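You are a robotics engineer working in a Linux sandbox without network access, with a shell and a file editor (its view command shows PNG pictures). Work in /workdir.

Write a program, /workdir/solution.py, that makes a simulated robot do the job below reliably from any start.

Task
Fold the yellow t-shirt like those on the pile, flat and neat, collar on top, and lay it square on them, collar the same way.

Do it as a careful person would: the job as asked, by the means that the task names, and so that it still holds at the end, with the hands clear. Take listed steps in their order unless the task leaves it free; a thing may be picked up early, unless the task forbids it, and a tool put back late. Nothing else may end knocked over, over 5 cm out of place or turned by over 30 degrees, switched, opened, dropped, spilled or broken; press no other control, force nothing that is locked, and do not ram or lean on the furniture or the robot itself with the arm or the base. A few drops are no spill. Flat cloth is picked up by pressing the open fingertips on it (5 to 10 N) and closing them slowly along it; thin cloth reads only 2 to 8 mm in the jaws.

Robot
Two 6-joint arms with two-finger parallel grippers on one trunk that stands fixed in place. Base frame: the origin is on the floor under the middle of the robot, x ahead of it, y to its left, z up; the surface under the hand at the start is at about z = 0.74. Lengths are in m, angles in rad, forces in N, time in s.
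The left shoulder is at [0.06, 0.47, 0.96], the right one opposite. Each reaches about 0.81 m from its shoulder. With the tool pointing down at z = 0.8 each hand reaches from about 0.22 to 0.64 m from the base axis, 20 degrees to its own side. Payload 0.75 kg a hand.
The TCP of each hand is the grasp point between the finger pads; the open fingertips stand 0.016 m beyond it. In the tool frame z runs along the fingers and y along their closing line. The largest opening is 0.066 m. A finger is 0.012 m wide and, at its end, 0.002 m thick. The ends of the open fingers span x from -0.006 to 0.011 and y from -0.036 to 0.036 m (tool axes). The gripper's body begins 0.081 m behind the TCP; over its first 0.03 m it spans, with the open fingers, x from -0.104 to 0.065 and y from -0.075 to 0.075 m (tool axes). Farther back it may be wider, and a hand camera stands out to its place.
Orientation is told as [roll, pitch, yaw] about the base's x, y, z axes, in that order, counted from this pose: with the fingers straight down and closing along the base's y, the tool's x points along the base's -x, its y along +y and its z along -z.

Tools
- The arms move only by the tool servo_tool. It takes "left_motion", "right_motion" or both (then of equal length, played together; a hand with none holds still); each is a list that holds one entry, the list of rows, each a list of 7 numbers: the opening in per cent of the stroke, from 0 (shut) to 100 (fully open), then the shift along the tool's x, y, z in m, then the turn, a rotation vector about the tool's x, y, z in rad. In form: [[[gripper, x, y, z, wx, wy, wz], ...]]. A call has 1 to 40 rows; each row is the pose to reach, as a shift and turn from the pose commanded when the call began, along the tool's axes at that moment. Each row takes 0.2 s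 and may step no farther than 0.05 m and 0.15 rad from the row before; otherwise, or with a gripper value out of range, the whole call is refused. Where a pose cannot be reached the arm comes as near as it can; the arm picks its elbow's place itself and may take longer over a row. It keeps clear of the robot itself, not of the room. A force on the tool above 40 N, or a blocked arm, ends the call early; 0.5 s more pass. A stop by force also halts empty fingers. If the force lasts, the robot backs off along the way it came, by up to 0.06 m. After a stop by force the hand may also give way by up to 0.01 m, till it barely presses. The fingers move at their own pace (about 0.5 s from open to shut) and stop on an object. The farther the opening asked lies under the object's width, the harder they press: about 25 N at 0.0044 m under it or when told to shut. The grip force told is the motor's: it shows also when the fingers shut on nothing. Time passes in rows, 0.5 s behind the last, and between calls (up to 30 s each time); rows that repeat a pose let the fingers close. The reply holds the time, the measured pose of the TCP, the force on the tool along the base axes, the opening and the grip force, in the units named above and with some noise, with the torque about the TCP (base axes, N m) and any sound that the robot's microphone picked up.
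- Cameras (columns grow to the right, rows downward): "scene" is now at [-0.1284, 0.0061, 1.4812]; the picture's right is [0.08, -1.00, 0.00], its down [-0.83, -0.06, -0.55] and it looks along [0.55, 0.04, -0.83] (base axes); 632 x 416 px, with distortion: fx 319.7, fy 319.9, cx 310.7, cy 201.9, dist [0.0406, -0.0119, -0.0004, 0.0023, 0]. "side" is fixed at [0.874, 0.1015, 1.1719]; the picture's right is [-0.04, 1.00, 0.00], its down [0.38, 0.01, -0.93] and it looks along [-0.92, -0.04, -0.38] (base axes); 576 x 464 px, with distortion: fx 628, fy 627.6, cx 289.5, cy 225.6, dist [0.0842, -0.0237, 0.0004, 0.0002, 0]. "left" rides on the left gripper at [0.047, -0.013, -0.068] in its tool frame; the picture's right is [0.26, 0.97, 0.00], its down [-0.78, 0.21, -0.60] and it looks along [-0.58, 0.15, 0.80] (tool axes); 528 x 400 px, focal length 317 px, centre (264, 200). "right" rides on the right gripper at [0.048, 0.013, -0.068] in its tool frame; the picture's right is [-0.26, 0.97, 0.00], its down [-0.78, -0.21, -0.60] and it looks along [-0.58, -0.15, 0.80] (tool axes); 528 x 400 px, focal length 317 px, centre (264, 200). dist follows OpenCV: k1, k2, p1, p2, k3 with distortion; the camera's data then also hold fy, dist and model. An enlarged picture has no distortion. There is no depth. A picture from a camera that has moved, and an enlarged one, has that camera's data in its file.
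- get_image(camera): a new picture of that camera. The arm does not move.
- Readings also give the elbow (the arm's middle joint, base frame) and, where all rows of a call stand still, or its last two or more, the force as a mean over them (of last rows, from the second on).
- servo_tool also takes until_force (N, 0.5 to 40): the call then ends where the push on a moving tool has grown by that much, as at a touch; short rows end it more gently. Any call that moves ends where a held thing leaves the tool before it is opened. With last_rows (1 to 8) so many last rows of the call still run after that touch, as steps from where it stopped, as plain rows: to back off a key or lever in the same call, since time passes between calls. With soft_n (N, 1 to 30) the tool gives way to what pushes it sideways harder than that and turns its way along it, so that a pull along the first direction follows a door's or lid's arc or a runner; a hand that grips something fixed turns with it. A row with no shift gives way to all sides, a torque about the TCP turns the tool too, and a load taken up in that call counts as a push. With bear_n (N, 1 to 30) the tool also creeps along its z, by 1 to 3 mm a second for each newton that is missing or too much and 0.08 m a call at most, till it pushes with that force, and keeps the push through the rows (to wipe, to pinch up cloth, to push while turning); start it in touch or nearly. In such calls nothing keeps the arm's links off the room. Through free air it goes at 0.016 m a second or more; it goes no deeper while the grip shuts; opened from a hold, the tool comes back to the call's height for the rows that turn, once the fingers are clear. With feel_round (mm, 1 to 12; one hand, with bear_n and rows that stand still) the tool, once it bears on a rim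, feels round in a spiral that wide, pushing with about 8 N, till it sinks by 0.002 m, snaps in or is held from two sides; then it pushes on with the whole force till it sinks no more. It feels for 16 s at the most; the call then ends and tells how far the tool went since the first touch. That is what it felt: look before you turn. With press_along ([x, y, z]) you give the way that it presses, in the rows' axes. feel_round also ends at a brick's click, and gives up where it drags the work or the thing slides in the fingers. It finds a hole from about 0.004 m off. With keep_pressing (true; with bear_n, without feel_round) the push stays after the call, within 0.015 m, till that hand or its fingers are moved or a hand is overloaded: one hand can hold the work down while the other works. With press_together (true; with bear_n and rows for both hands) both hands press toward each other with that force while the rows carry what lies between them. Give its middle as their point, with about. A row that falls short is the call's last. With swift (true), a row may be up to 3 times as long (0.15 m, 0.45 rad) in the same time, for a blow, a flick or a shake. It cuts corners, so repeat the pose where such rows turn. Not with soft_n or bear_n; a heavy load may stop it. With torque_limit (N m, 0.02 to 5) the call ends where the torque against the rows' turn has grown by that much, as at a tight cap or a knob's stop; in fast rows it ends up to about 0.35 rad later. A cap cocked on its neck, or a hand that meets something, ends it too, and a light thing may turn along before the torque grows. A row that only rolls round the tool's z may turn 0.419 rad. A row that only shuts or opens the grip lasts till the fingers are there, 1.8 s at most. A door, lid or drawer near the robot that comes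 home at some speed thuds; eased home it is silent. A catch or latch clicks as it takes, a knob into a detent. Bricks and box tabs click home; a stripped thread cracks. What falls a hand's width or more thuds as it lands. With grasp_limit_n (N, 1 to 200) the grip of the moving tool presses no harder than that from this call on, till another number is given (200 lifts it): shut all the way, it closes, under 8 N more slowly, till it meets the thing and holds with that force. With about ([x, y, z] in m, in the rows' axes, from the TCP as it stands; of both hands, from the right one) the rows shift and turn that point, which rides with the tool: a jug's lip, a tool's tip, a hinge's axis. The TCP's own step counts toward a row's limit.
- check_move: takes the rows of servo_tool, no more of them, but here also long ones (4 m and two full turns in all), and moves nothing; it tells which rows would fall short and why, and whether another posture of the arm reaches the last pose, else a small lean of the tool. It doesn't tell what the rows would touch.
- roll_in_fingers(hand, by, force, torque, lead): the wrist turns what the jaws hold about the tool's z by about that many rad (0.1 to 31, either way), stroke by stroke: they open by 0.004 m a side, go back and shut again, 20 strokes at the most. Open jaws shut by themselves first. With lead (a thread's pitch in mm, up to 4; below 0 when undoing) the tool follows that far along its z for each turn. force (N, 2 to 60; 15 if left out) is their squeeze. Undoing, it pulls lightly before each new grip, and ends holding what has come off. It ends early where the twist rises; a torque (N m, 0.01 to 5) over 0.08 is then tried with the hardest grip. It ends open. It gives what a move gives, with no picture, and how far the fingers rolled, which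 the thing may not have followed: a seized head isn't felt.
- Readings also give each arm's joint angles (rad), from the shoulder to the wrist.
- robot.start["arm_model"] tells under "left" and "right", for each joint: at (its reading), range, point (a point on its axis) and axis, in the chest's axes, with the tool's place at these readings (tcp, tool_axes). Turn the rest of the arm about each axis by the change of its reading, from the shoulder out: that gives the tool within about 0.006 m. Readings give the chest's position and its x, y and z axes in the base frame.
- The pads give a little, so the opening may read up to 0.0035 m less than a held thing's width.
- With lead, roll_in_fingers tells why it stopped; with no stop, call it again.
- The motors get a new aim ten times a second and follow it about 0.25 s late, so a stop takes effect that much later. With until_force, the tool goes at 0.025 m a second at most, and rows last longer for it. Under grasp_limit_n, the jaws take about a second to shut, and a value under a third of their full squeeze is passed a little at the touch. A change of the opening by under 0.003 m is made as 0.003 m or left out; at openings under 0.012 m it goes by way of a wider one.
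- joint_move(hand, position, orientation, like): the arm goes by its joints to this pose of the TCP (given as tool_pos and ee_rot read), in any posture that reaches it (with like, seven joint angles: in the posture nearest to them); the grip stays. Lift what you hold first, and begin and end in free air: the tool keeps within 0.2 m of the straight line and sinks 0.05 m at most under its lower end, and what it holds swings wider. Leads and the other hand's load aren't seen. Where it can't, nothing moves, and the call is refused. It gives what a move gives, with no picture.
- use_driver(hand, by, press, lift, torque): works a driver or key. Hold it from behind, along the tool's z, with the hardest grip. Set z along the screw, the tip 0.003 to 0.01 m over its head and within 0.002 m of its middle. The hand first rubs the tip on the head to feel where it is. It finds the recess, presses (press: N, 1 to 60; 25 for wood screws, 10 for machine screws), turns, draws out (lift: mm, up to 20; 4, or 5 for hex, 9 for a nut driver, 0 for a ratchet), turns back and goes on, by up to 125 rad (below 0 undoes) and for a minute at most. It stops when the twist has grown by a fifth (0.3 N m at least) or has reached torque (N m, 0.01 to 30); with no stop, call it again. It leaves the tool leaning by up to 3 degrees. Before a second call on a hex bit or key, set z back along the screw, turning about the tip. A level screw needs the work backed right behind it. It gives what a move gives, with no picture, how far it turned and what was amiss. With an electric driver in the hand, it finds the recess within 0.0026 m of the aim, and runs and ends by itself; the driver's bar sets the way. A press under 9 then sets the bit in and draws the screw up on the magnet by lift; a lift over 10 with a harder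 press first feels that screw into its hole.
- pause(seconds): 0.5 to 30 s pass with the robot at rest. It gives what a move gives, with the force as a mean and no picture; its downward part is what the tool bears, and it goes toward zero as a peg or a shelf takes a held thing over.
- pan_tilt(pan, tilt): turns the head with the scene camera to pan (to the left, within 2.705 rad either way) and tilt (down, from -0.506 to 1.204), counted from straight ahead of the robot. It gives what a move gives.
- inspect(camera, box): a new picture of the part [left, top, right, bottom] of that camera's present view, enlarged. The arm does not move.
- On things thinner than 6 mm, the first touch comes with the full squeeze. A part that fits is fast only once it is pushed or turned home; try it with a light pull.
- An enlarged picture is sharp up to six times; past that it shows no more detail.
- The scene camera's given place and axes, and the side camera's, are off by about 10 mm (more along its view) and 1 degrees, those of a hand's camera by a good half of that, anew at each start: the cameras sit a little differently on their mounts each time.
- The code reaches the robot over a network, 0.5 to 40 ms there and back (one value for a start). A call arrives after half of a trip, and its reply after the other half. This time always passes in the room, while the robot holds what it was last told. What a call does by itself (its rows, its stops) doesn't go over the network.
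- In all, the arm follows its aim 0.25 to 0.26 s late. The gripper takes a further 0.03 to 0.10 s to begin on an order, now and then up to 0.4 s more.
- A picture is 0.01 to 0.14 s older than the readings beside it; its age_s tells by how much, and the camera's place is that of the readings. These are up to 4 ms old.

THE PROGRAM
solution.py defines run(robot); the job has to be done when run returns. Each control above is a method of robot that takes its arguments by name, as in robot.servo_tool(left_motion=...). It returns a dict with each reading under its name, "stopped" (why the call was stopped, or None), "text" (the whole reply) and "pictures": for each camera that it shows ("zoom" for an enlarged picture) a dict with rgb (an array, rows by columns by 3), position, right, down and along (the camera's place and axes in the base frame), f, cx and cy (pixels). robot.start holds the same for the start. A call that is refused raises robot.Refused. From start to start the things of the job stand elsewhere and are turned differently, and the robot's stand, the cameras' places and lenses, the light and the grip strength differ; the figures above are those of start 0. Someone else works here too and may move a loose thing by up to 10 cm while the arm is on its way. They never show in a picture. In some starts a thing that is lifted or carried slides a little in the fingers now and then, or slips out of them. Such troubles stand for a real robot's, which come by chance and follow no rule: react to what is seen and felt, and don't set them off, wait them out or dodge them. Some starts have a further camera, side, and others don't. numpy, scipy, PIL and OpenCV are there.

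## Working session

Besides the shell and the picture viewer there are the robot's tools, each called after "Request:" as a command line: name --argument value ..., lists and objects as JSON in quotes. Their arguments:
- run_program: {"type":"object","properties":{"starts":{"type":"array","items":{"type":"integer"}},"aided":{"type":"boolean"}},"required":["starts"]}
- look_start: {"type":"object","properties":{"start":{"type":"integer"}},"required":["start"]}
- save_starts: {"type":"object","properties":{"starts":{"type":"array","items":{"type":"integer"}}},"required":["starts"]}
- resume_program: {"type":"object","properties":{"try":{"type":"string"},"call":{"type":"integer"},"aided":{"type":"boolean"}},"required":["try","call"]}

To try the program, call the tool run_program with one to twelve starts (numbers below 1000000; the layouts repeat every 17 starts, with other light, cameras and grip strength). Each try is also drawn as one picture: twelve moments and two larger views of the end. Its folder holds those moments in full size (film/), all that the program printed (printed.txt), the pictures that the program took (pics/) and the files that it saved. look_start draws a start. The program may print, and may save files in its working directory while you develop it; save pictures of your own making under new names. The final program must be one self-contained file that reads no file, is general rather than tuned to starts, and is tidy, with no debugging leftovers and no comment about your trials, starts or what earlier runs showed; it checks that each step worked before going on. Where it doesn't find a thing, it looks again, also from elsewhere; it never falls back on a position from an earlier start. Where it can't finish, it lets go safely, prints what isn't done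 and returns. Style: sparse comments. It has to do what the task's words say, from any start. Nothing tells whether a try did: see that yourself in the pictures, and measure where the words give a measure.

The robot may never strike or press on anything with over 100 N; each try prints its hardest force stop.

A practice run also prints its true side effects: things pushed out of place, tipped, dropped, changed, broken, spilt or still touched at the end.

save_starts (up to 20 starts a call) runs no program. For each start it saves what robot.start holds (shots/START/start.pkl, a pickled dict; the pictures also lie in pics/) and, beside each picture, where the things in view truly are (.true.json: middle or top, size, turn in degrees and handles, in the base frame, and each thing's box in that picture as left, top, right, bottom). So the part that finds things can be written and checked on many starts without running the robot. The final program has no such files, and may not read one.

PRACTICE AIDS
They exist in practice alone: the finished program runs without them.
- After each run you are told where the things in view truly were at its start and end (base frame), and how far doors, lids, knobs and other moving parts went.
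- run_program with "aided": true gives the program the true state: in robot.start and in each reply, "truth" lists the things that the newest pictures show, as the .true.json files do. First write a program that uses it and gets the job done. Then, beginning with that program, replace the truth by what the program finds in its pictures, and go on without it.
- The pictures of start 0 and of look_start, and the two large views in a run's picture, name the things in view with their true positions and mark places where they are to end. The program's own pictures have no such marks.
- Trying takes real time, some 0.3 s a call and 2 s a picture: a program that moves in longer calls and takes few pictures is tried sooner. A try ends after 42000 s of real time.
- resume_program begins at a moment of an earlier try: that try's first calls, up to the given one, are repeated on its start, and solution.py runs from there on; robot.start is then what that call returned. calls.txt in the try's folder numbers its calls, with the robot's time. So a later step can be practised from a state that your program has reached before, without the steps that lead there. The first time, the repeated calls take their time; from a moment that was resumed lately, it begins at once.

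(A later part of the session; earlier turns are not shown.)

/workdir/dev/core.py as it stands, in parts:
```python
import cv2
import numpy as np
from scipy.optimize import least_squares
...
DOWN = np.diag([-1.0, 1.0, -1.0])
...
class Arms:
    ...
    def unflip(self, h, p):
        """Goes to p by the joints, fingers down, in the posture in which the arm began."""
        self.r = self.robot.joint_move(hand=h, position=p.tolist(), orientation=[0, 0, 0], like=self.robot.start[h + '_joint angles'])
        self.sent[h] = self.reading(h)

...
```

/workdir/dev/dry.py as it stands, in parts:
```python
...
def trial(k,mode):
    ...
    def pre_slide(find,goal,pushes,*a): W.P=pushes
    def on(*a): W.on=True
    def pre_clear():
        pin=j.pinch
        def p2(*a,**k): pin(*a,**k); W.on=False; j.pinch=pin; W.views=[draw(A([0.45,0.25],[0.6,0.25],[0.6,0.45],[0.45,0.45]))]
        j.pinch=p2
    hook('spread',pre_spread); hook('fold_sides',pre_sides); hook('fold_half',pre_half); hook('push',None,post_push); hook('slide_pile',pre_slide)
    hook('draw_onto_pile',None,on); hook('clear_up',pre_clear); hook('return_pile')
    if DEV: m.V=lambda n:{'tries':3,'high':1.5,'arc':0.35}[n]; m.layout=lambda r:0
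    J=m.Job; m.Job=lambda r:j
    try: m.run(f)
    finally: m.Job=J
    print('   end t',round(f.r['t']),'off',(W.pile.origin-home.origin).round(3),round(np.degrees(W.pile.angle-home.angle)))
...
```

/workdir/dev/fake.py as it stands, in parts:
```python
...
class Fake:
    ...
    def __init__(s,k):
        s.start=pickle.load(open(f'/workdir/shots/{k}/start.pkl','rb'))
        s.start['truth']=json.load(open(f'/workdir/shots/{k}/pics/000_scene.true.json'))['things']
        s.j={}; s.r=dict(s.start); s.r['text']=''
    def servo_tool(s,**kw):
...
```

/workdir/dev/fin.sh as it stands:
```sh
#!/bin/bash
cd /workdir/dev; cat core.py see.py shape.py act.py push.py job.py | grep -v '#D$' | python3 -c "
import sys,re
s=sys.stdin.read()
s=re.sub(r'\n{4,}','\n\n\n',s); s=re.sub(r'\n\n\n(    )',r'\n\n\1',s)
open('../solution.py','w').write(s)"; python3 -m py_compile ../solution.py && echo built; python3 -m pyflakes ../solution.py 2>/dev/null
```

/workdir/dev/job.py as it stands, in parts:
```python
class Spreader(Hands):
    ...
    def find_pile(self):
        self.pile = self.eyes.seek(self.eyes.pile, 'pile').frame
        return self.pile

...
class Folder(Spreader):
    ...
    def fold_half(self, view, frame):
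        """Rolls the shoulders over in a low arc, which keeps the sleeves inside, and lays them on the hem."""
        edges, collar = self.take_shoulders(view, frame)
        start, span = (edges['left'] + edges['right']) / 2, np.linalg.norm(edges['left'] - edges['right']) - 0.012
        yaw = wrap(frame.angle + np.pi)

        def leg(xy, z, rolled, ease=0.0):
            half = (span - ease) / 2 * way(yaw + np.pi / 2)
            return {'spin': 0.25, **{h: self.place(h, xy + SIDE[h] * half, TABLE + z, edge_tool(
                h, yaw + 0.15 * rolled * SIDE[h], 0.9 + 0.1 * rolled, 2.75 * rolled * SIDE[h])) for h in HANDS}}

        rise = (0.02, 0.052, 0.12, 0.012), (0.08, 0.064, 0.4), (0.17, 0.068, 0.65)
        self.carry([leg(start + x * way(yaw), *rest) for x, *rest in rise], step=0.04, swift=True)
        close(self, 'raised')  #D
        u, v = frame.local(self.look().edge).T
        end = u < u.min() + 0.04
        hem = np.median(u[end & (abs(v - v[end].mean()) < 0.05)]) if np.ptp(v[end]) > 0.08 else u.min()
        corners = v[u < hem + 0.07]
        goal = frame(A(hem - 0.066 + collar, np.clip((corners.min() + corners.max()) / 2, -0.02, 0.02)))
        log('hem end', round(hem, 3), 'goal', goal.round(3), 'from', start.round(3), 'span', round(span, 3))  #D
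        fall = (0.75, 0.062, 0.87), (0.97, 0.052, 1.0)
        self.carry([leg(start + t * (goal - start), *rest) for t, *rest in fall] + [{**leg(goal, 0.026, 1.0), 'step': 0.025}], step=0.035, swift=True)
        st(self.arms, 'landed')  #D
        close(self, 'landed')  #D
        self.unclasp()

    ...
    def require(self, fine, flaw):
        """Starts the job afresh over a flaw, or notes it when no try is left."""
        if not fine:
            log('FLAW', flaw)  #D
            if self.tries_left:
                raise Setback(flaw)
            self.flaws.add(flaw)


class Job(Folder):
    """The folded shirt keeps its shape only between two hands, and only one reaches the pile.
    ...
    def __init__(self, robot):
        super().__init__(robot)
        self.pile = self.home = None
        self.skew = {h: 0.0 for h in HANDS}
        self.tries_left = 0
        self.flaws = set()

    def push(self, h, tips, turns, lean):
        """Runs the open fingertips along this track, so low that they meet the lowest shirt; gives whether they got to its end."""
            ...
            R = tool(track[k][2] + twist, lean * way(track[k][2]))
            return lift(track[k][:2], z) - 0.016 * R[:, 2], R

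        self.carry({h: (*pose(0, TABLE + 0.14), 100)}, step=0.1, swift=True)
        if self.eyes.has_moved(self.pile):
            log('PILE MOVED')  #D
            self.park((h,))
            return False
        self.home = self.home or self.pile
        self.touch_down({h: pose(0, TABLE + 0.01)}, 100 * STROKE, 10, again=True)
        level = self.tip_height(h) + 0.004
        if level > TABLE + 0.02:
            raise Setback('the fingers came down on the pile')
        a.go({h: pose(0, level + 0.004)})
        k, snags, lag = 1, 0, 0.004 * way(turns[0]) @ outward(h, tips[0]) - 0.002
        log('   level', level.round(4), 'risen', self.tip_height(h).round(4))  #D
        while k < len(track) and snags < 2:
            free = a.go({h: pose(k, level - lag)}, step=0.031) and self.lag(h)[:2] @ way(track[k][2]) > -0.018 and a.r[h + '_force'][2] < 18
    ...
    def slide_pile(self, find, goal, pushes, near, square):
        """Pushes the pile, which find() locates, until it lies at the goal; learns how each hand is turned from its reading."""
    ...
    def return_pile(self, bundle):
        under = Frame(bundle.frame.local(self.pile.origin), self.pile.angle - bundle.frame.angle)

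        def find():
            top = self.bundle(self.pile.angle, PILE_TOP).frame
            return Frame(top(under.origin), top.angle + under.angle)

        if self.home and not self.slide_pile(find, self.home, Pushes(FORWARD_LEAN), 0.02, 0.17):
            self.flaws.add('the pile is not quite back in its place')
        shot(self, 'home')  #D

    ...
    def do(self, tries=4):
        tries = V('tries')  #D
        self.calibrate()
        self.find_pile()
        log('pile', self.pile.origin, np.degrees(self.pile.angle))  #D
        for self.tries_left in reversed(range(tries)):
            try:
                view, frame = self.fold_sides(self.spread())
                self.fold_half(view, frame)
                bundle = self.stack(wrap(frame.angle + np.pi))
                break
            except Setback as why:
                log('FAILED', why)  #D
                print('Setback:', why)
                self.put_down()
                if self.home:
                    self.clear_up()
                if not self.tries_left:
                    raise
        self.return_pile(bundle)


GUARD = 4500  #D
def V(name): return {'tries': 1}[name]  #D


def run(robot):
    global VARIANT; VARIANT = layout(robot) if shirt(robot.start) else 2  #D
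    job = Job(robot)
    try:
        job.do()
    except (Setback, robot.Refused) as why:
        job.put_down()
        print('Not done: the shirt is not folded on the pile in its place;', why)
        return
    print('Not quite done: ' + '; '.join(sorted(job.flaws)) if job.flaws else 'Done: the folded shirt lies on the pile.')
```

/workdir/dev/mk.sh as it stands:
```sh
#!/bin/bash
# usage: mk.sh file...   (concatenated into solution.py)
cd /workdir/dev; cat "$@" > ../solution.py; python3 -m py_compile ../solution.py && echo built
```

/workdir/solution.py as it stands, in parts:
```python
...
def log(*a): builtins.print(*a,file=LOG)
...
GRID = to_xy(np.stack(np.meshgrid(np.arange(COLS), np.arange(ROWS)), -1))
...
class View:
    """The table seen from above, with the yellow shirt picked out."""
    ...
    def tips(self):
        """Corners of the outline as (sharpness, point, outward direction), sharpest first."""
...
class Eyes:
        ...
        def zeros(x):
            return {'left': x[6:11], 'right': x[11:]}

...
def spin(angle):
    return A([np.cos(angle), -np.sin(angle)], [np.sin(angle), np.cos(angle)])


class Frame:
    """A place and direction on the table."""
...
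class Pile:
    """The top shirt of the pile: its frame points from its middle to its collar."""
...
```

```bash
cd /workdir/runs; for k in 112 114; do echo == $k; grep -v "truth\|pile size\|^v0" 027_start$k/log.txt | cut -c1-190; done; grep -h "FLIPPED\|REFUSED\|old uncl" 027_start11[35]/log.txt | cut -c1-200
```

```text
== 112
calibration 14 [1. 1. 0. 1. 1. 1. 1. 1. 0. 1. 1. 1. 1. 1.] [-2.  2. 11.  9. 11. -7.] [-0.5 -0.  -0.3  1.4  1.1 -1.3  0.  -0.2  4.3  1. ]
rolled t=26.8 real=90  
     l [0.6897, 0.1013, 0.8039] err [-1 -4  4] rerr 0.02 F [0.6, -0.3, 1.6] w 0.0393 0.0
     r [0.6563, -0.0634, 0.7865] err [3 2 5] rerr 0.01 F [1.5, 0.6, 1.8] w 0.0399 0.1
at goal 26.8 [[0.394, 1.185, 0.0, 0.834, 1.485, 0.518, 2.304], [0.463, 1.199, 0.0, 0.806, 1.257, 0.543, 2.595]]
new unclasp 33.0 [[0.19, -0.407, 0.0, 1.92, 0.047, 1.609, 0.211], [-0.119, -0.415, 0.0, 1.927, -0.052, 1.618, -0.138]]
rolled t=38.3 real=124  
     l [0.6911, 0.1031, 0.8072] err [ 0 -2  7] rerr 0.02 F [0.1, 0.3, 1.6] w 0.0393 0.0
     r [0.6503, -0.0627, 0.7883] err [-3  3  6] rerr 0.01 F [0.8, 0.8, 1.6] w 0.0399 0.0
FLIPPED [-0.093, -0.412, 0.0, 1.95, 3.037, -1.6, 3.023]
old unclasp 46.9 [[0.187, -0.398, 0.0, 1.922, 0.037, 1.607, 0.204], [-0.131, -0.415, 0.0, 1.932, 0.002, 1.641, -0.127]]
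parked t=46.9 real=149  
     l [0.2947, 0.418, 1.0741] err [ 2  1 -4] rerr 0.02 F [4.3, -0.2, 1.6] w 0.0393 0.0
     r [0.2882, -0.4995, 1.0754] err [0 0 0] rerr 0.00 F [-2.9, 0.6, -2.8] w 0.0399 0.1
rolled t=52.6 real=166  
     l [0.6723, 0.1005, 0.7921] err [ 2 -4  5] rerr 0.01 F [0.6, -0.5, 1.7] w 0.0393 0.1
     r [0.6726, -0.0582, 0.7993] err [ 1  2 -1] rerr 0.02 F [1.4, 0.1, 0.8] w 0.0399 0.2
at goal 52.6 [[0.382, 1.199, 0.0, 0.796, 1.276, 0.641, 2.651], [0.483, 1.199, 0.0, 0.82, 1.501, 0.415, 2.224]]
new unclasp 58.8 [[0.215, -0.387, 0.0, 1.904, 0.044, 1.609, 0.237], [-0.096, -0.405, 0.0, 1.915, -0.068, 1.616, -0.12]]
rolled t=64.3 real=199  
     l [0.6715, 0.1004, 0.7929] err [ 1 -4  5] rerr 0.01 F [1.0, -0.8, 2.1] w 0.0393 0.0
     r [0.6732, -0.0591, 0.7998] err [1 1 0] rerr 0.03 F [0.6, -0.1, 2.2] w 0.0399 0.0
old unclasp 68.3 [[0.182, -0.393, 0.0, 1.906, 0.042, 1.618, 0.201], [-0.124, -0.394, 0.0, 1.899, -0.068, 1.625, -0.147]]
parked t=68.3 real=211  
     l [0.2963, 0.4183, 1.0779] err [ 4  2 -1] rerr 0.02 F [3.1, 0.1, 2.9] w 0.0393 0.1
     r [0.298, -0.5128, 1.0801] err [ 6 -3  0] rerr 0.01 F [1.9, -0.3, 2.5] w 0.0399 0.0
down t=71.7 real=224  
     r [0.2964, -0.488, 0.7663] err [ 4 -1  6] rerr 0.01 F [1.0, -1.1, 1.9] w 0.0656 0.0
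down t=72.4 real=226  
     r [0.2961, -0.4878, 0.7611] err [ 4 -1  5] rerr 0.01 F [1.0, -1.3, 3.2] w 0.0656 0.2
down t=73.2 real=227  
     r [0.2966, -0.4877, 0.7569] err [ 4 -1  5] rerr 0.01 F [1.5, -0.4, 2.8] w 0.0656 0.1
down t=73.9 real=229  
     r [0.2978, -0.4884, 0.7561] err [ 6 -2  9] rerr 0.02 F [-3.9, -3.8, 27.5] w 0.066 0.1
level 0.7433678140443623
down t=79.6 real=249  
     r [0.3847, -0.0439, 0.7581] err [ 4 -5  0] rerr 0.02 F [-3.7, -7.3, 3.8] w 0.0655 0.0
down t=80.3 real=261  
     r [0.3856, -0.0431, 0.7578] err [ 5 -4  9] rerr 0.03 F [-8.5, -14.2, 18.2] w 0.066 1.5
level 0.7402660472333682
down t=86.1 real=282  
     r [0.3234, -0.3917, 0.7652] err [ 5 -3  2] rerr 0.02 F [0.6, -0.2, 0.9] w 0.066 0.1
down t=86.8 real=284  
     r [0.3205, -0.3918, 0.7598] err [ 2 -3  2] rerr 0.01 F [-2.2, 0.2, 1.3] w 0.066 0.2
down t=87.6 real=285  
     r [0.3204, -0.3922, 0.7579] err [ 3 -4  5] rerr 0.02 F [-12.8, -3.7, 22.1] w 0.066 0.1
level 0.7435361273581155
== 114
calibration 14 [0. 1. 0. 0. 1. 0. 1. 0. 0. 1. 1. 1. 1. 1.] [  1.   2.  -2. -21.  18.  -5.] [ 0.3 -0.  -0.2 -1.4  0.2  0.9  0.2 -0.5 -2.5  1.1]
rolled t=26.0 real=93  
     l [0.6825, 0.094, 0.802] err [ 1 -1  5] rerr 0.01 F [2.9, -1.6, 1.4] w 0.0395 0.1
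     r [0.6713, -0.0805, 0.7959] err [0 4 4] rerr 0.01 F [2.2, 0.1, 1.6] w 0.0392 0.0
at goal 26.0 [[0.405, 1.187, 0.0, 0.829, 1.435, 0.536, 2.307], [0.428, 1.189, 0.0, 0.829, 1.393, 0.536, 2.585]]
new unclasp 31.5 [[0.192, -0.394, 0.0, 1.906, 0.0, 1.627, 0.199], [-0.164, -0.398, 0.0, 1.899, 0.068, 1.632, -0.145]]
rolled t=36.9 real=127  
     l [0.6819, 0.0907, 0.8022] err [ 0 -4  6] rerr 0.02 F [0.2, -0.8, 2.6] w 0.0395 0.0
     r [0.6726, -0.0826, 0.7959] err [1 2 4] rerr 0.01 F [1.7, 1.1, 1.7] w 0.0392 0.2
SHORT 2 0.7000000000000028 shoulder); short by 0.013 m and 0.07 rad)
left joints allow a turn about the tool's z of: [3.491, -2.443]
right joints allow a turn about the tool's z of: [0.0, -5.934]
chest position: [-0.0001, 0.0, 0.9599]
chest axes: [[1.0, 0.0, 0.0], [0.0, 1.0, 0.0], [0.0, 0.0, 1.0]]
head pan, tilt: [0.0, 0.869]
PARK STOP t=40.6 real=138  
     l [0.3404, 0.388, 1.0493] err [0 0 0] rerr 0.00 F [4.8, -2.1, 0.8] w 0.0395 0.0
     r [0.3406, -0.4351, 1.0388] err [0 0 0] rerr 0.00 F [0.1, 0.5, -3.6] w 0.0392 0.0
PARK STOP t=41.6 real=140  
     l [0.3152, 0.4063, 1.0644] err [ 25 -17 -14] rerr 0.19 F [5.6, -0.1, 1.8] w 0.0395 0.1
     r [0.3274, -0.4471, 1.0485] err [ 37  48 -29] rerr 0.35 F [0.3, -0.5, -3.8] w 0.0392 0.0
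SHORT 4 1.1000000000000014 shoulder); short by 0.023 m and 0.14 rad)
left joints allow a turn about the tool's z of: [3.316, -2.793]
right joints allow a turn about the tool's z of: [0.0, -6.109]
chest position: [-0.0001, 0.0, 0.9599]
chest axes: [[1.0, 0.0, 0.0], [0.0, 1.0, 0.0], [0.0, 0.0, 1.0]]
head pan, tilt: [0.0, 0.869]
PARK STOP t=42.7 real=143  
     l [0.2997, 0.4181, 1.076] err [0 0 0] rerr 0.00 F [3.9, -0.6, 2.7] w 0.0395 0.0
     r [0.3166, -0.4615, 1.0587] err [0 0 0] rerr 0.00 F [0.7, 0.1, -3.6] w 0.0392 0.0
FLIPPED [0.094, -0.412, 0.0, 1.99, 3.061, -1.454, 3.06]
old unclasp 47.6 [[0.211, -0.363, 0.0, 1.888, 0.002, 1.639, 0.26], [-0.126, -0.417, 0.0, 1.934, 0.0, 1.641, -0.126]]
parked t=47.6 real=159  
     l [0.299, 0.4185, 1.0756] err [-1  0  0] rerr 0.00 F [3.8, 0.0, 0.7] w 0.0395 0.0
     r [0.2877, -0.4987, 1.0749] err [0 0 0] rerr 0.00 F [-3.2, 0.5, -3.6] w 0.0392 0.0
rolled t=53.4 real=175  
     l [0.6562, 0.096, 0.7864] err [-4 -1  3] rerr 0.02 F [1.0, -0.9, 1.9] w 0.0395 0.1
     r [0.6948, -0.0853, 0.8096] err [ 4 -2  2] rerr 0.01 F [1.0, -0.4, 2.1] w 0.0392 0.0
at goal 53.4 [[0.396, 1.168, 0.0, 0.857, 1.243, 0.651, 2.608], [0.436, 1.196, 0.0, 0.824, 1.618, 0.415, 2.224]]
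new unclasp 59.0 [[0.232, -0.408, 0.0, 1.911, -0.019, 1.639, 0.227], [-0.154, -0.407, 0.0, 1.904, 0.051, 1.625, -0.134]]
rolled t=64.5 real=208  
     l [0.6585, 0.0932, 0.7863] err [-2 -3  3] rerr 0.02 F [1.8, -0.7, 1.5] w 0.0395 0.0
     r [0.6942, -0.0844, 0.8102] err [ 4 -1  3] rerr 0.02 F [1.1, -0.5, 1.7] w 0.0392 0.1
old unclasp 68.3 [[0.202, -0.405, 0.0, 1.906, -0.019, 1.637, 0.194], [-0.15, -0.405, 0.0, 1.904, 0.051, 1.634, -0.131]]
parked t=68.3 real=217  
     l [0.2921, 0.426, 1.0803] err [1 3 1] rerr 0.01 F [3.1, -0.4, 3.1] w 0.0395 0.0
     r [0.2968, -0.4952, 1.0812] err [4 0 3] rerr 0.01 F [2.9, -1.2, 2.2] w 0.0392 0.1
FLIPPED [-0.068, -0.422, 0.0, 1.932, 3.06, -1.616, 3.058]
old unclasp 47.2 [[0.176, -0.396, 0.0, 1.904, 0.101, 1.634, 0.213], [-0.127, -0.417, 0.0, 1.932, 0.0, 1.635, -0.124]]
old unclasp 67.8 [[0.162, -0.393, 0.0, 1.904, 0.101, 1.635, 0.199], [-0.108, -0.41, 0.0, 1.916, -0.04, 1.628, -0.126]]
FLIPPED [-0.082, -0.421, 0.0, 1.941, 3.039, -1.614, 3.025]
old unclasp 46.9 [[0.218, -0.403, 0.0, 1.897, -0.045, 1.655, 0.208], [-0.126, -0.417, 0.0, 1.934, 0.002, 1.635, -0.127]]
old unclasp 67.0 [[0.234, -0.386, 0.0, 1.895, -0.042, 1.646, 0.225], [-0.096, -0.412, 0.0, 1.918, -0.063, 1.625, -0.117]]
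```

```bash
cd /workdir/dev; python3 - <<'EOF'
def sub(fn, a, b, n=1):
    s=open(fn).read(); assert s.count(a)>=1, (fn,a); open(fn,'w').write(s.replace(a,b,n))
sub('core.py','''        self.r = self.robot.joint_move(hand=h, position=p.tolist(), orientation=[0, 0, 0], like=self.robot.start[h + '_joint angles'])
''','''        with suppress(self.robot.Refused):
            self.r = self.robot.joint_move(hand=h, position=p.tolist(), orientation=[0, 0, 0], like=self.robot.start[h + '_joint angles'])
''')
sub('core.py','import cv2\n','from contextlib import suppress\n\nimport cv2\n')
sub('job.py','''        self.pile = self.home = None
''','''        self.pile = self.home = None
        self.pile_away = False
''')
sub('job.py','''        self.home = self.home or self.pile
''','''        if not self.pile_away and np.linalg.norm(self.pile.origin - self.home.origin) > 0.033:
            self.home = self.pile
        self.pile_away = True
''')
sub('job.py','if self.home and not self.slide_pile(find','if not self.slide_pile(find')
sub('job.py','''        self.home = None

    def do''','''        self.pile_away = False

    def do''')
sub('job.py','''        self.find_pile()
        log('pile', ''','''        self.home = self.find_pile()
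        log('pile', ''')
sub('job.py','                if self.home:\n','                if self.pile_away:\n')
sub('job.py','''        hem = np.median(u[end & (abs(v - v[end].mean()) < 0.05)]) if np.ptp(v[end]) > 0.08 else u.min()
''','''        middle = end & (abs(v - v[end].mean()) < 0.05)
        hem = np.median(u[middle]) if middle.any() and np.ptp(v[end]) > 0.08 else u.min()
''')
sub('job.py','''        """Starts the job afresh over a flaw, or notes it when no try is left."""
''','''        """Starts the job afresh over a flaw, or notes it when no try is left."""
        self.gates = getattr(self, 'gates', 0) + 1  #D
        if self.gates == V('force') and fine: fine, flaw = False, 'forced at gate %d' % self.gates  #D
''')
sub('job.py',"GUARD = 4500","GUARD = 14000")
sub('job.py',"{'tries': 1}[name]","{'tries': 3, 'force': (4, 2, 4, 1, 4, 0)[VARIANT % 6]}[name]")
sub('job.py',"if shirt(robot.start) else 2","if shirt(robot.start) else 5")
sub('dry.py',"{'tries':3,'high':1.5,'arc':0.35}","{'tries':3,'force':0}")
sub('fake.py',"s.r['text']=''","s.r['text']=''")
EOF
cat > fuzz.py <<'EOF'
"""Random views and hand outcomes: the program must never crash."""
import sys,os,traceback,io,contextlib,collections; sys.path.insert(0,'/workdir/dev')
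from fake import *
import cv2,glob
os.makedirs('/tmp/fake',exist_ok=True); os.chdir('/tmp/fake')
sp=importlib.util.spec_from_file_location('sol','/workdir/solution.py'); m=importlib.util.module_from_spec(sp); sp.loader.exec_module(m)
A=m.A; cv2.setNumThreads(1)
RAW=sorted(glob.glob('/workdir/runs/02[346]_*/v*_raw.png')); BY=collections.defaultdict(list)
for f in RAW: BY[os.path.basename(f)[4:-8]].append(f)
class F(Fake):
    def servo_tool(s,**kw):
        json.dumps(kw,allow_nan=False); r=s.r=dict(s.r); k=3 if kw.get('swift') else 1; n=0; stop=s.rng.random()<s.p
        for h in m.HANDS:
            if h+'_motion' in kw:
                rows=np.array(kw[h+'_motion'][0]); assert 1<=len(rows)<=40 and (rows[:,0]>=0).all() and (rows[:,0]<=100).all(),rows
                assert n in (0,len(rows)); n=len(rows)
                z=np.vstack([np.zeros(7),rows]); assert np.linalg.norm(np.diff(z[:,1:4],axis=0),axis=1).max()<=0.05*k
                Q=Rot.from_rotvec(z[:,4:]); assert (Q[:-1].inv()*Q[1:]).magnitude().max()<=0.15*k
                q=rows[n//2 if stop else -1]; R=Rot.from_euler('xyz',r[h+'_ee_rot']).as_matrix()@DOWN
                r[h+'_tool_pos']=(r[h+'_tool_pos']+R@q[1:4]).round(4).tolist(); r[h+'_ee_rot']=Rot.from_matrix(R@Rot.from_rotvec(q[4:]).as_matrix()@DOWN).as_euler('xyz').tolist()
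                r[h+'_width']=max(0.005*(s.rng.random()>2*s.p),q[0]*0.00066)
        for h in m.HANDS: r[h+'_force']=[0,0,10]
        r['stopped']='x' if stop else None; r['t']+=0.2*n+0.5
        return r
def one(i):
    rng=np.random.default_rng(i); f=F(9); f.mod=m; f.rng=rng; f.p=rng.choice([0,0.01,0.03]); odd=rng.choice([0.1,0.3,0.6])
    j=m.Job(f); j.calibrate=lambda:None; j.eyes.left_edge=0.6
    W=[m.Frame((rng.uniform(0.38,0.52),rng.uniform(-0.5,-0.25)),rng.uniform(-0.6,0.6))]
    def pile(glance=False):
        p=m.Pile.__new__(m.Pile); p.found=rng.random()>0.1; p.frame=W[0]; return p
    j.eyes.pile=pile; push=j.push
    def pushed(h,tips,turns,lean):
        r=push(h,tips,turns,lean); a=W[0].angle+turns[-1]-turns[0]; c=W[0].origin-tips[1]
        W[0]=m.Frame(tips[-1]+m.spin(a-W[0].angle)@c+rng.normal(0,0.006,2),a); return r
    j.push=pushed
    def shirt(z):
        fr=sys._getframe()
        while fr.f_code.co_name!='look': fr=fr.f_back
        pool=BY.get(fr.f_back.f_code.co_name) or RAW; weird=rng.random()<odd
        if fr.f_back.f_code.co_name=='spread' and not weird: pool=[p for p in pool if '/026' in p and ('v04' in p or 'v05' in p or 'v03' in p)]
        im=cv2.imread(rng.choice(RAW if weird else pool))[:,:,::-1]
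        if weird: im=cv2.warpAffine(im,cv2.getRotationMatrix2D((375,250),rng.normal(0,30),rng.uniform(0.6,1.1))+np.c_[np.zeros((2,2)),rng.normal(0,45,2)],im.shape[1::-1])
        return m.View(im.astype(np.float32),m.GRID[...,0]>0.19)
    j.eyes.shirt=shirt; J=m.Job; m.Job=lambda r:j; out=io.StringIO()
    try:
        with contextlib.redirect_stdout(out): m.run(f)
        return out.getvalue().strip().split('\n')[-1]
    except Exception: return 'CRASH %d '%i+traceback.format_exc()[-700:]
    finally: m.Job=J
if __name__=='__main__':
    from multiprocessing import Pool
    C=collections.Counter(Pool(4).map(one,range(int(sys.argv[1]),int(sys.argv[2])),1))
    for k,n in C.most_common(): print(n,k)
EOF
./fin.sh; nproc; time timeout 570 python3 fuzz.py 0 40
```

```text
built
2
real	9m30.020s
user	0m1.040s
sys	0m0.217s
```

```bash
cd /workdir/dev; pkill -f fuzz.py; cp ../solution.py /tmp/clean.py; python3 - <<'EOF'
s=open('fuzz.py').read()
s=s.replace("'/workdir/solution.py'","'/tmp/clean.py'")
s=s.replace("""    C=collections.Counter(Pool(4).map(one,range(int(sys.argv[1]),int(sys.argv[2])),1))
    for k,n in C.most_common(): print(n,k)""","""    for r in Pool(2).imap_unordered(one,range(int(sys.argv[1]),int(sys.argv[2]))): print(r,flush=True)""")
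open('fuzz.py','w').write(s)
EOF
OMP_NUM_THREADS=1 OPENBLAS_NUM_THREADS=1 timeout 400 python3 fuzz.py 0 40
```

```text
Not done: the shirt is not folded on the pile in its place; a move was stopped
Not done: the shirt is not folded on the pile in its place; a move was stopped
Not done: the shirt is not folded on the pile in its place; a move was stopped
Not done: the shirt is not folded on the pile in its place; the cloth slipped
Not done: the shirt is not folded on the pile in its place; the cloth slipped
Not done: the shirt is not folded on the pile in its place; the pile would not slide back
Not done: the shirt is not folded on the pile in its place; the pile would not slide up to the shirt
Not done: the shirt is not folded on the pile in its place; the cloth slipped
Not done: the shirt is not folded on the pile in its place; a move was stopped
Not done: the shirt is not folded on the pile in its place; the shirt would not lie flat
Not done: the shirt is not folded on the pile in its place; a move was stopped
Not done: the shirt is not folded on the pile in its place; the pile would not slide up to the shirt
Not done: the shirt is not folded on the pile in its place; the pile would not slide up to the shirt
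Not done: the shirt is not folded on the pile in its place; the shirt would not lie flat
Not done: the shirt is not folded on the pile in its place; no hand can push the pile
Not done: the shirt is not folded on the pile in its place; the shirt would not lie flat
Not done: the shirt is not folded on the pile in its place; the cloth slipped
Not done: the shirt is not folded on the pile in its place; the cloth slipped
Not done: the shirt is not folded on the pile in its place; a move was stopped
Not done: the shirt is not folded on the pile in its place; the pile would not slide back
Not done: the shirt is not folded on the pile in its place; the cloth slipped
Not quite done: the folded shirt is not the size of the others; the pile is not quite back in its place; the shirt does not lie square on the pile
Not done: the shirt is not folded on the pile in its place; the shirt would not lie flat
Not done: the shirt is not folded on the pile in its place; the pile would not slide back
Not done: the shirt is not folded on the pile in its place; the pile would not slide up to the shirt
Not quite done: the folded shirt is not the size of the others; the pile is not quite back in its place; the shirt does not lie square on the pile
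Not done: the shirt is not folded on the pile in its place; the cloth slipped
```

```bash
cd /workdir/dev; ./mk.sh core.py e1.py see.py shape.py act.py push.py job.py; timeout 300 python3 dry.py 9 0:redo 2>&1 | grep -v "JOINT\|push" | cut -c1-200 | tail -30; (OMP_NUM_THREADS=1 OPENBLAS_NUM_THREADS=1 nohup nice -n 19 timeout 2400 python3 fuzz.py 40 200 > /tmp/fuzz.txt 2>&1 &)
```

```text
built
-- return_pile 96.3
-- slide_pile 96.3
Done: the folded shirt lies on the pile.
   end t 121 off [0.007 0.005] 5
===== 0:redo
-- spread 1.5
-- fold_sides 42.9
       tuck right [-0.411  0.148]
-- fold_half 85.2
       hem end -0.399 goal [0.661 0.   ] from [ 0.305 -0.   ] span 0.164
-- slide_pile 100.3
-- draw_onto_pile 129.0
       on pile [ 0.05 -0.  ] -2 edges [[0.056, -0.004], [0.045, 0.003]]
       FLAW the shirt does not lie square on the pile
       FAILED the shirt does not lie square on the pile
Setback: the shirt does not lie square on the pile
-- clear_up 145.6
-- slide_pile 157.2
-- spread 194.8
-- fold_sides 236.9
       tuck right [-0.411  0.148]
-- fold_half 279.2
       hem end -0.399 goal [0.661 0.   ] from [ 0.305 -0.   ] span 0.164
-- slide_pile 294.3
-- draw_onto_pile 331.4
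       on pile [-0. -0.] -3 edges [[0.006, -0.005], [-0.006, 0.005]]
-- return_pile 346.2
-- slide_pile 346.2
Done: the folded shirt lies on the pile.
   end t 389 off [ 0.001 -0.007] -6
```

Request:
run_program --starts '[117,118,119,120,122,124,126,129,130,131,132,133]' --aided true

```text
start 117: the program ran to its end; ended at 409 s after 387 calls; force stops 0; side effects: none; picture: runs/028_start117/film.png
truly, at the start (base frame, m): yellow t-shirt middle [0.389, 0.153, 0.768], its own corners (two of the hem, then the upper outer ends) [[0.327, 0.173, 0.742], [0.352, 0.085, 0.742], [0.381, 0.056, 0.741], [0.349, 0.237, 0.741]], the middle of its top edge [0.488, 0.128, 0.742], 21% lying open; folded white t-shirt middle [0.45, -0.369, 0.771], turned -99.0 degrees; folded green t-shirt middle [0.448, -0.371, 0.75], turned -102.0 degrees
truly, at the end (base frame, m): yellow t-shirt middle [0.426, -0.382, 0.795], its own corners (two of the hem, then the upper outer ends) [[0.496, -0.352, 0.793], [0.488, -0.455, 0.791], [0.428, -0.344, 0.79], [0.436, -0.382, 0.805]], the middle of its top edge [0.548, -0.408, 0.781], 31% lying open; folded white t-shirt middle [0.434, -0.383, 0.771], turned -102.0 degrees; folded green t-shirt middle [0.44, -0.389, 0.75], turned -102.0 degrees
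[ WARN:0@1280.928] global loadsave.cpp:1063 imwrite_ Unsupported depth image for selected encoder is fallbacked to CV_8U.
Setback: forced at gate 1
Done: the folded shirt lies on the pile.

start 118: the program ran to its end; ended at 587 s after 526 calls; force stops 0; side effects: none; picture: runs/028_start118/film.png
truly, at the start (base frame, m): yellow t-shirt middle [0.478, 0.121, 0.768], its own corners (two of the hem, then the upper outer ends) [[0.421, 0.152, 0.742], [0.43, 0.061, 0.742], [0.453, 0.028, 0.741], [0.453, 0.211, 0.741]], the middle of its top edge [0.571, 0.08, 0.742], 20% lying open; folded white t-shirt middle [0.46, -0.297, 0.771], turned -101.0 degrees; folded green t-shirt middle [0.459, -0.297, 0.75], turned -103.0 degrees
truly, at the end (base frame, m): yellow t-shirt middle [0.314, 0.049, 0.752], its own corners (two of the hem, then the upper outer ends) [[0.28, -0.172, 0.76], [0.434, 0.061, 0.749], [0.322, 0.233, 0.749], [0.486, -0.037, 0.741]], the middle of its top edge [0.259, 0.031, 0.742], 40% lying open; folded white t-shirt middle [0.444, -0.284, 0.771], turned -97.0 degrees; folded green t-shirt middle [0.454, -0.286, 0.75], turned -96.0 degrees
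[ WARN:0@1363.467] global loadsave.cpp:1063 imwrite_ Unsupported depth image for selected encoder is fallbacked to CV_8U.
Setback: forced at gate 4
Setback: the folded shirt is not the size of the others
Setback: the shirt would not lie flat
Not done: the shirt is not folded on the pile in its place; the shirt would not lie flat

start 119: the program ran to its end; ended at 547 s after 564 calls; force stops 0; side effects: none; picture: runs/028_start119/film.png
truly, at the start (base frame, m): yellow t-shirt middle [0.356, 0.144, 0.768], its own corners (two of the hem, then the upper outer ends) [[0.292, 0.159, 0.742], [0.325, 0.073, 0.742], [0.356, 0.047, 0.741], [0.309, 0.224, 0.741]], the middle of its top edge [0.456, 0.127, 0.742], 20% lying open
truly, at the end (base frame, m): yellow t-shirt middle [0.485, -0.399, 0.796], its own corners (two of the hem, then the upper outer ends) [[0.557, -0.413, 0.801], [0.564, -0.459, 0.793], [0.444, -0.452, 0.794], [0.482, -0.4, 0.787]], the middle of its top edge [0.588, -0.416, 0.789], 29% lying open; folded white t-shirt middle [0.496, -0.4, 0.771], turned -103.0 degrees; folded green t-shirt middle [0.495, -0.407, 0.75], turned -103.0 degrees
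[ WARN:0@1148.003] global loadsave.cpp:1063 imwrite_ Unsupported depth image for selected encoder is fallbacked to CV_8U.
Setback: forced at gate 4
Done: the folded shirt lies on the pile.

start 120: the program ran to its end; ended at 585 s after 532 calls; force stops 0; side effects: none; picture: runs/028_start120/film.png
truly, at the start (base frame, m): yellow t-shirt middle [0.31, 0.058, 0.768], its own corners (two of the hem, then the upper outer ends) [[0.25, 0.085, 0.742], [0.266, -0.005, 0.742], [0.292, -0.037, 0.741], [0.278, 0.146, 0.741]], the middle of its top edge [0.406, 0.024, 0.742], 20% lying open
truly, at the end (base frame, m): yellow t-shirt middle [0.405, -0.452, 0.797], its own corners (two of the hem, then the upper outer ends) [[0.453, -0.361, 0.798], [0.483, -0.441, 0.798], [0.388, -0.432, 0.786], [0.413, -0.469, 0.807]], the middle of its top edge [0.488, -0.397, 0.803], 27% lying open; folded white t-shirt middle [0.414, -0.449, 0.771], turned -66.0 degrees; folded green t-shirt middle [0.412, -0.453, 0.75], turned -67.0 degrees
[ WARN:0@2554.297] global loadsave.cpp:1063 imwrite_ Unsupported depth image for selected encoder is fallbacked to CV_8U.
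Setback: forced at gate 2
Done: the folded shirt lies on the pile.

start 122: the program ran to its end; ended at 423 s after 398 calls; force stops 0; side effects: none; picture: runs/028_start122/film.png
truly, at the start (base frame, m): yellow t-shirt middle [0.407, 0.064, 0.768], its own corners (two of the hem, then the upper outer ends) [[0.342, 0.072, 0.742], [0.383, -0.01, 0.742], [0.417, -0.032, 0.741], [0.351, 0.139, 0.741]], the middle of its top edge [0.508, 0.058, 0.742], 20% lying open; folded white t-shirt middle [0.476, -0.321, 0.771], turned -75.0 degrees; folded green t-shirt middle [0.475, -0.312, 0.75], turned -78.0 degrees
truly, at the end (base frame, m): yellow t-shirt middle [0.457, -0.325, 0.797], its own corners (two of the hem, then the upper outer ends) [[0.547, -0.284, 0.795], [0.544, -0.348, 0.8], [0.437, -0.347, 0.787], [0.414, -0.3, 0.789]], the middle of its top edge [0.561, -0.302, 0.79], 28% lying open; folded white t-shirt middle [0.465, -0.329, 0.771], turned -78.0 degrees; folded green t-shirt middle [0.475, -0.321, 0.75], turned -79.0 degrees
[ WARN:0@1860.772] global loadsave.cpp:1063 imwrite_ Unsupported depth image for selected encoder is fallbacked to CV_8U.
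Setback: forced at gate 1
Done: the folded shirt lies on the pile.

start 124: the program ran to its end; ended at 230 s after 256 calls; force stops 0; side effects: none; picture: runs/028_start124/film.png
truly, at the start (base frame, m): yellow t-shirt middle [0.369, -0.013, 0.768], its own corners (two of the hem, then the upper outer ends) [[0.304, -0.004, 0.742], [0.344, -0.087, 0.742], [0.378, -0.109, 0.741], [0.314, 0.062, 0.741]], the middle of its top edge [0.47, -0.02, 0.742], 21% lying open
truly, at the end (base frame, m): yellow t-shirt middle [0.38, -0.502, 0.796], its own corners (two of the hem, then the upper outer ends) [[0.486, -0.514, 0.793], [0.465, -0.565, 0.796], [0.32, -0.519, 0.8], [0.362, -0.474, 0.792]], the middle of its top edge [0.473, -0.532, 0.802], 27% lying open; folded white t-shirt middle [0.386, -0.509, 0.771], turned -108.0 degrees; folded green t-shirt middle [0.386, -0.511, 0.75], turned -108.0 degrees
[ WARN:0@1709.126] global loadsave.cpp:1063 imwrite_ Unsupported depth image for selected encoder is fallbacked to CV_8U.
Done: the folded shirt lies on the pile.

start 126: the program ran to its end; ended at 560 s after 499 calls; force stops 1, the hardest at 40 N; side effects: none; picture: runs/028_start126/film.png
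truly, at the start (base frame, m): yellow t-shirt middle [0.435, 0.064, 0.768], its own corners (two of the hem, then the upper outer ends) [[0.379, 0.097, 0.742], [0.384, 0.006, 0.742], [0.407, -0.028, 0.741], [0.413, 0.155, 0.741]], the middle of its top edge [0.527, 0.02, 0.742], 21% lying open
truly, at the end (base frame, m): yellow t-shirt middle [0.452, 0.02, 0.75], its own corners (two of the hem, then the upper outer ends) [[0.658, 0.027, 0.758], [0.651, -0.022, 0.763], [0.328, 0.029, 0.761], [0.349, 0.078, 0.765]], the middle of its top edge [0.263, 0.039, 0.743], 46% lying open; folded white t-shirt middle [0.393, -0.471, 0.771], turned -113.0 degrees; folded green t-shirt middle [0.392, -0.463, 0.75], turned -115.0 degrees
[ WARN:0@1732.431] global loadsave.cpp:1063 imwrite_ Unsupported depth image for selected encoder is fallbacked to CV_8U.
Setback: forced at gate 2
Setback: a move was stopped
Setback: the shirt would not lie flat
Not done: the shirt is not folded on the pile in its place; the shirt would not lie flat

start 129: the program ran to its end; ended at 540 s after 541 calls; force stops 0; side effects: none; picture: runs/028_start129/film.png
truly, at the start (base frame, m): yellow t-shirt middle [0.408, 0.106, 0.768], its own corners (two of the hem, then the upper outer ends) [[0.343, 0.097, 0.742], [0.405, 0.028, 0.742], [0.444, 0.016, 0.741], [0.335, 0.163, 0.741]], the middle of its top edge [0.508, 0.127, 0.742], 21% lying open; folded white t-shirt middle [0.506, -0.365, 0.771], turned -82.0 degrees; folded green t-shirt middle [0.506, -0.356, 0.75], turned -84.0 degrees
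truly, at the end (base frame, m): yellow t-shirt middle [0.495, -0.371, 0.797], its own corners (two of the hem, then the upper outer ends) [[0.586, -0.328, 0.794], [0.584, -0.406, 0.794], [0.485, -0.348, 0.788], [0.511, -0.328, 0.805]], the middle of its top edge [0.603, -0.37, 0.788], 26% lying open; folded white t-shirt middle [0.504, -0.372, 0.771], turned -85.0 degrees; folded green t-shirt middle [0.518, -0.367, 0.75], turned -85.0 degrees
[ WARN:0@1889.304] global loadsave.cpp:1063 imwrite_ Unsupported depth image for selected encoder is fallbacked to CV_8U.
Setback: forced at gate 4
Done: the folded shirt lies on the pile.

start 130: the program ran to its end; ended at 241 s after 272 calls; force stops 0; side effects: none; picture: runs/028_start130/film.png
truly, at the start (base frame, m): yellow t-shirt middle [0.479, 0.067, 0.768], its own corners (two of the hem, then the upper outer ends) [[0.414, 0.077, 0.742], [0.453, -0.006, 0.742], [0.486, -0.029, 0.741], [0.425, 0.144, 0.741]], the middle of its top edge [0.58, 0.058, 0.742], 20% lying open; folded white t-shirt middle [0.467, -0.392, 0.771], turned -119.0 degrees; folded green t-shirt middle [0.465, -0.384, 0.75], turned -121.0 degrees
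truly, at the end (base frame, m): yellow t-shirt middle [0.449, -0.384, 0.796], its own corners (two of the hem, then the upper outer ends) [[0.514, -0.429, 0.807], [0.515, -0.452, 0.807], [0.454, -0.336, 0.8], [0.453, -0.36, 0.787]], the middle of its top edge [0.525, -0.435, 0.814], 27% lying open; folded white t-shirt middle [0.459, -0.386, 0.771], turned -119.0 degrees; folded green t-shirt middle [0.464, -0.387, 0.75], turned -119.0 degrees
[ WARN:0@1685.679] global loadsave.cpp:1063 imwrite_ Unsupported depth image for selected encoder is fallbacked to CV_8U.
Done: the folded shirt lies on the pile.

start 131: the program ran to its end; ended at 498 s after 519 calls; force stops 0; side effects: none; picture: runs/028_start131/film.png
truly, at the start (base frame, m): yellow t-shirt middle [0.42, 0.076, 0.768], its own corners (two of the hem, then the upper outer ends) [[0.355, 0.088, 0.742], [0.392, 0.004, 0.742], [0.425, -0.021, 0.741], [0.368, 0.154, 0.741]], the middle of its top edge [0.521, 0.065, 0.742], 20% lying open
truly, at the end (base frame, m): yellow t-shirt middle [0.449, -0.354, 0.798], its own corners (two of the hem, then the upper outer ends) [[0.498, -0.323, 0.792], [0.522, -0.385, 0.804], [0.43, -0.348, 0.79], [0.441, -0.285, 0.801]], the middle of its top edge [0.557, -0.355, 0.783], 27% lying open; folded white t-shirt middle [0.464, -0.359, 0.771], turned -89.0 degrees; folded green t-shirt middle [0.477, -0.359, 0.75], turned -89.0 degrees
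[ WARN:0@1720.372] global loadsave.cpp:1063 imwrite_ Unsupported depth image for selected encoder is fallbacked to CV_8U.
Setback: forced at gate 4
Done: the folded shirt lies on the pile.

start 132: the program ran to its end; ended at 502 s after 425 calls; force stops 0; side effects: none; picture: runs/028_start132/film.png
truly, at the start (base frame, m): yellow t-shirt middle [0.43, 0.149, 0.768], its own corners (two of the hem, then the upper outer ends) [[0.367, 0.166, 0.742], [0.397, 0.079, 0.742], [0.427, 0.052, 0.741], [0.385, 0.231, 0.741]], the middle of its top edge [0.53, 0.13, 0.742], 20% lying open; folded white t-shirt middle [0.503, -0.381, 0.771], turned -113.0 degrees; folded green t-shirt middle [0.501, -0.372, 0.75], turned -115.0 degrees
truly, at the end (base frame, m): yellow t-shirt middle [0.523, 0.029, 0.749], its own corners (two of the hem, then the upper outer ends) [[0.656, 0.146, 0.768], [0.651, -0.159, 0.749], [0.368, -0.141, 0.741], [0.488, 0.161, 0.741]], the middle of its top edge [0.349, 0.11, 0.742], 67% lying open; folded white t-shirt middle [0.503, -0.381, 0.771], turned -113.0 degrees; folded green t-shirt middle [0.501, -0.372, 0.75], turned -115.0 degrees
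[ WARN:0@4377.210] global loadsave.cpp:1063 imwrite_ Unsupported depth image for selected encoder is fallbacked to CV_8U.
Setback: forced at gate 2
Setback: the shirt would not lie flat
Setback: the shirt would not lie flat
Not done: the shirt is not folded on the pile in its place; the shirt would not lie flat

start 133: the program ran to its end; ended at 547 s after 565 calls; force stops 2, the hardest at 40 N; side effects: none; picture: runs/028_start133/film.png
truly, at the start (base frame, m): yellow t-shirt middle [0.363, 0.149, 0.768], its own corners (two of the hem, then the upper outer ends) [[0.304, 0.177, 0.742], [0.317, 0.086, 0.742], [0.342, 0.054, 0.741], [0.334, 0.237, 0.741]], the middle of its top edge [0.458, 0.111, 0.742], 20% lying open; folded white t-shirt middle [0.406, -0.255, 0.771], turned -57.0 degrees; folded green t-shirt middle [0.402, -0.256, 0.75], turned -59.0 degrees
truly, at the end (base frame, m): yellow t-shirt middle [0.406, -0.269, 0.796], its own corners (two of the hem, then the upper outer ends) [[0.476, -0.198, 0.798], [0.491, -0.261, 0.79], [0.389, -0.265, 0.787], [0.381, -0.227, 0.809]], the middle of its top edge [0.503, -0.219, 0.784], 29% lying open; folded white t-shirt middle [0.418, -0.264, 0.771], turned -61.0 degrees; folded green t-shirt middle [0.416, -0.27, 0.75], turned -62.0 degrees
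[ WARN:0@1668.975] global loadsave.cpp:1063 imwrite_ Unsupported depth image for selected encoder is fallbacked to CV_8U.
Setback: forced at gate 4
Done: the folded shirt lies on the pile.
```

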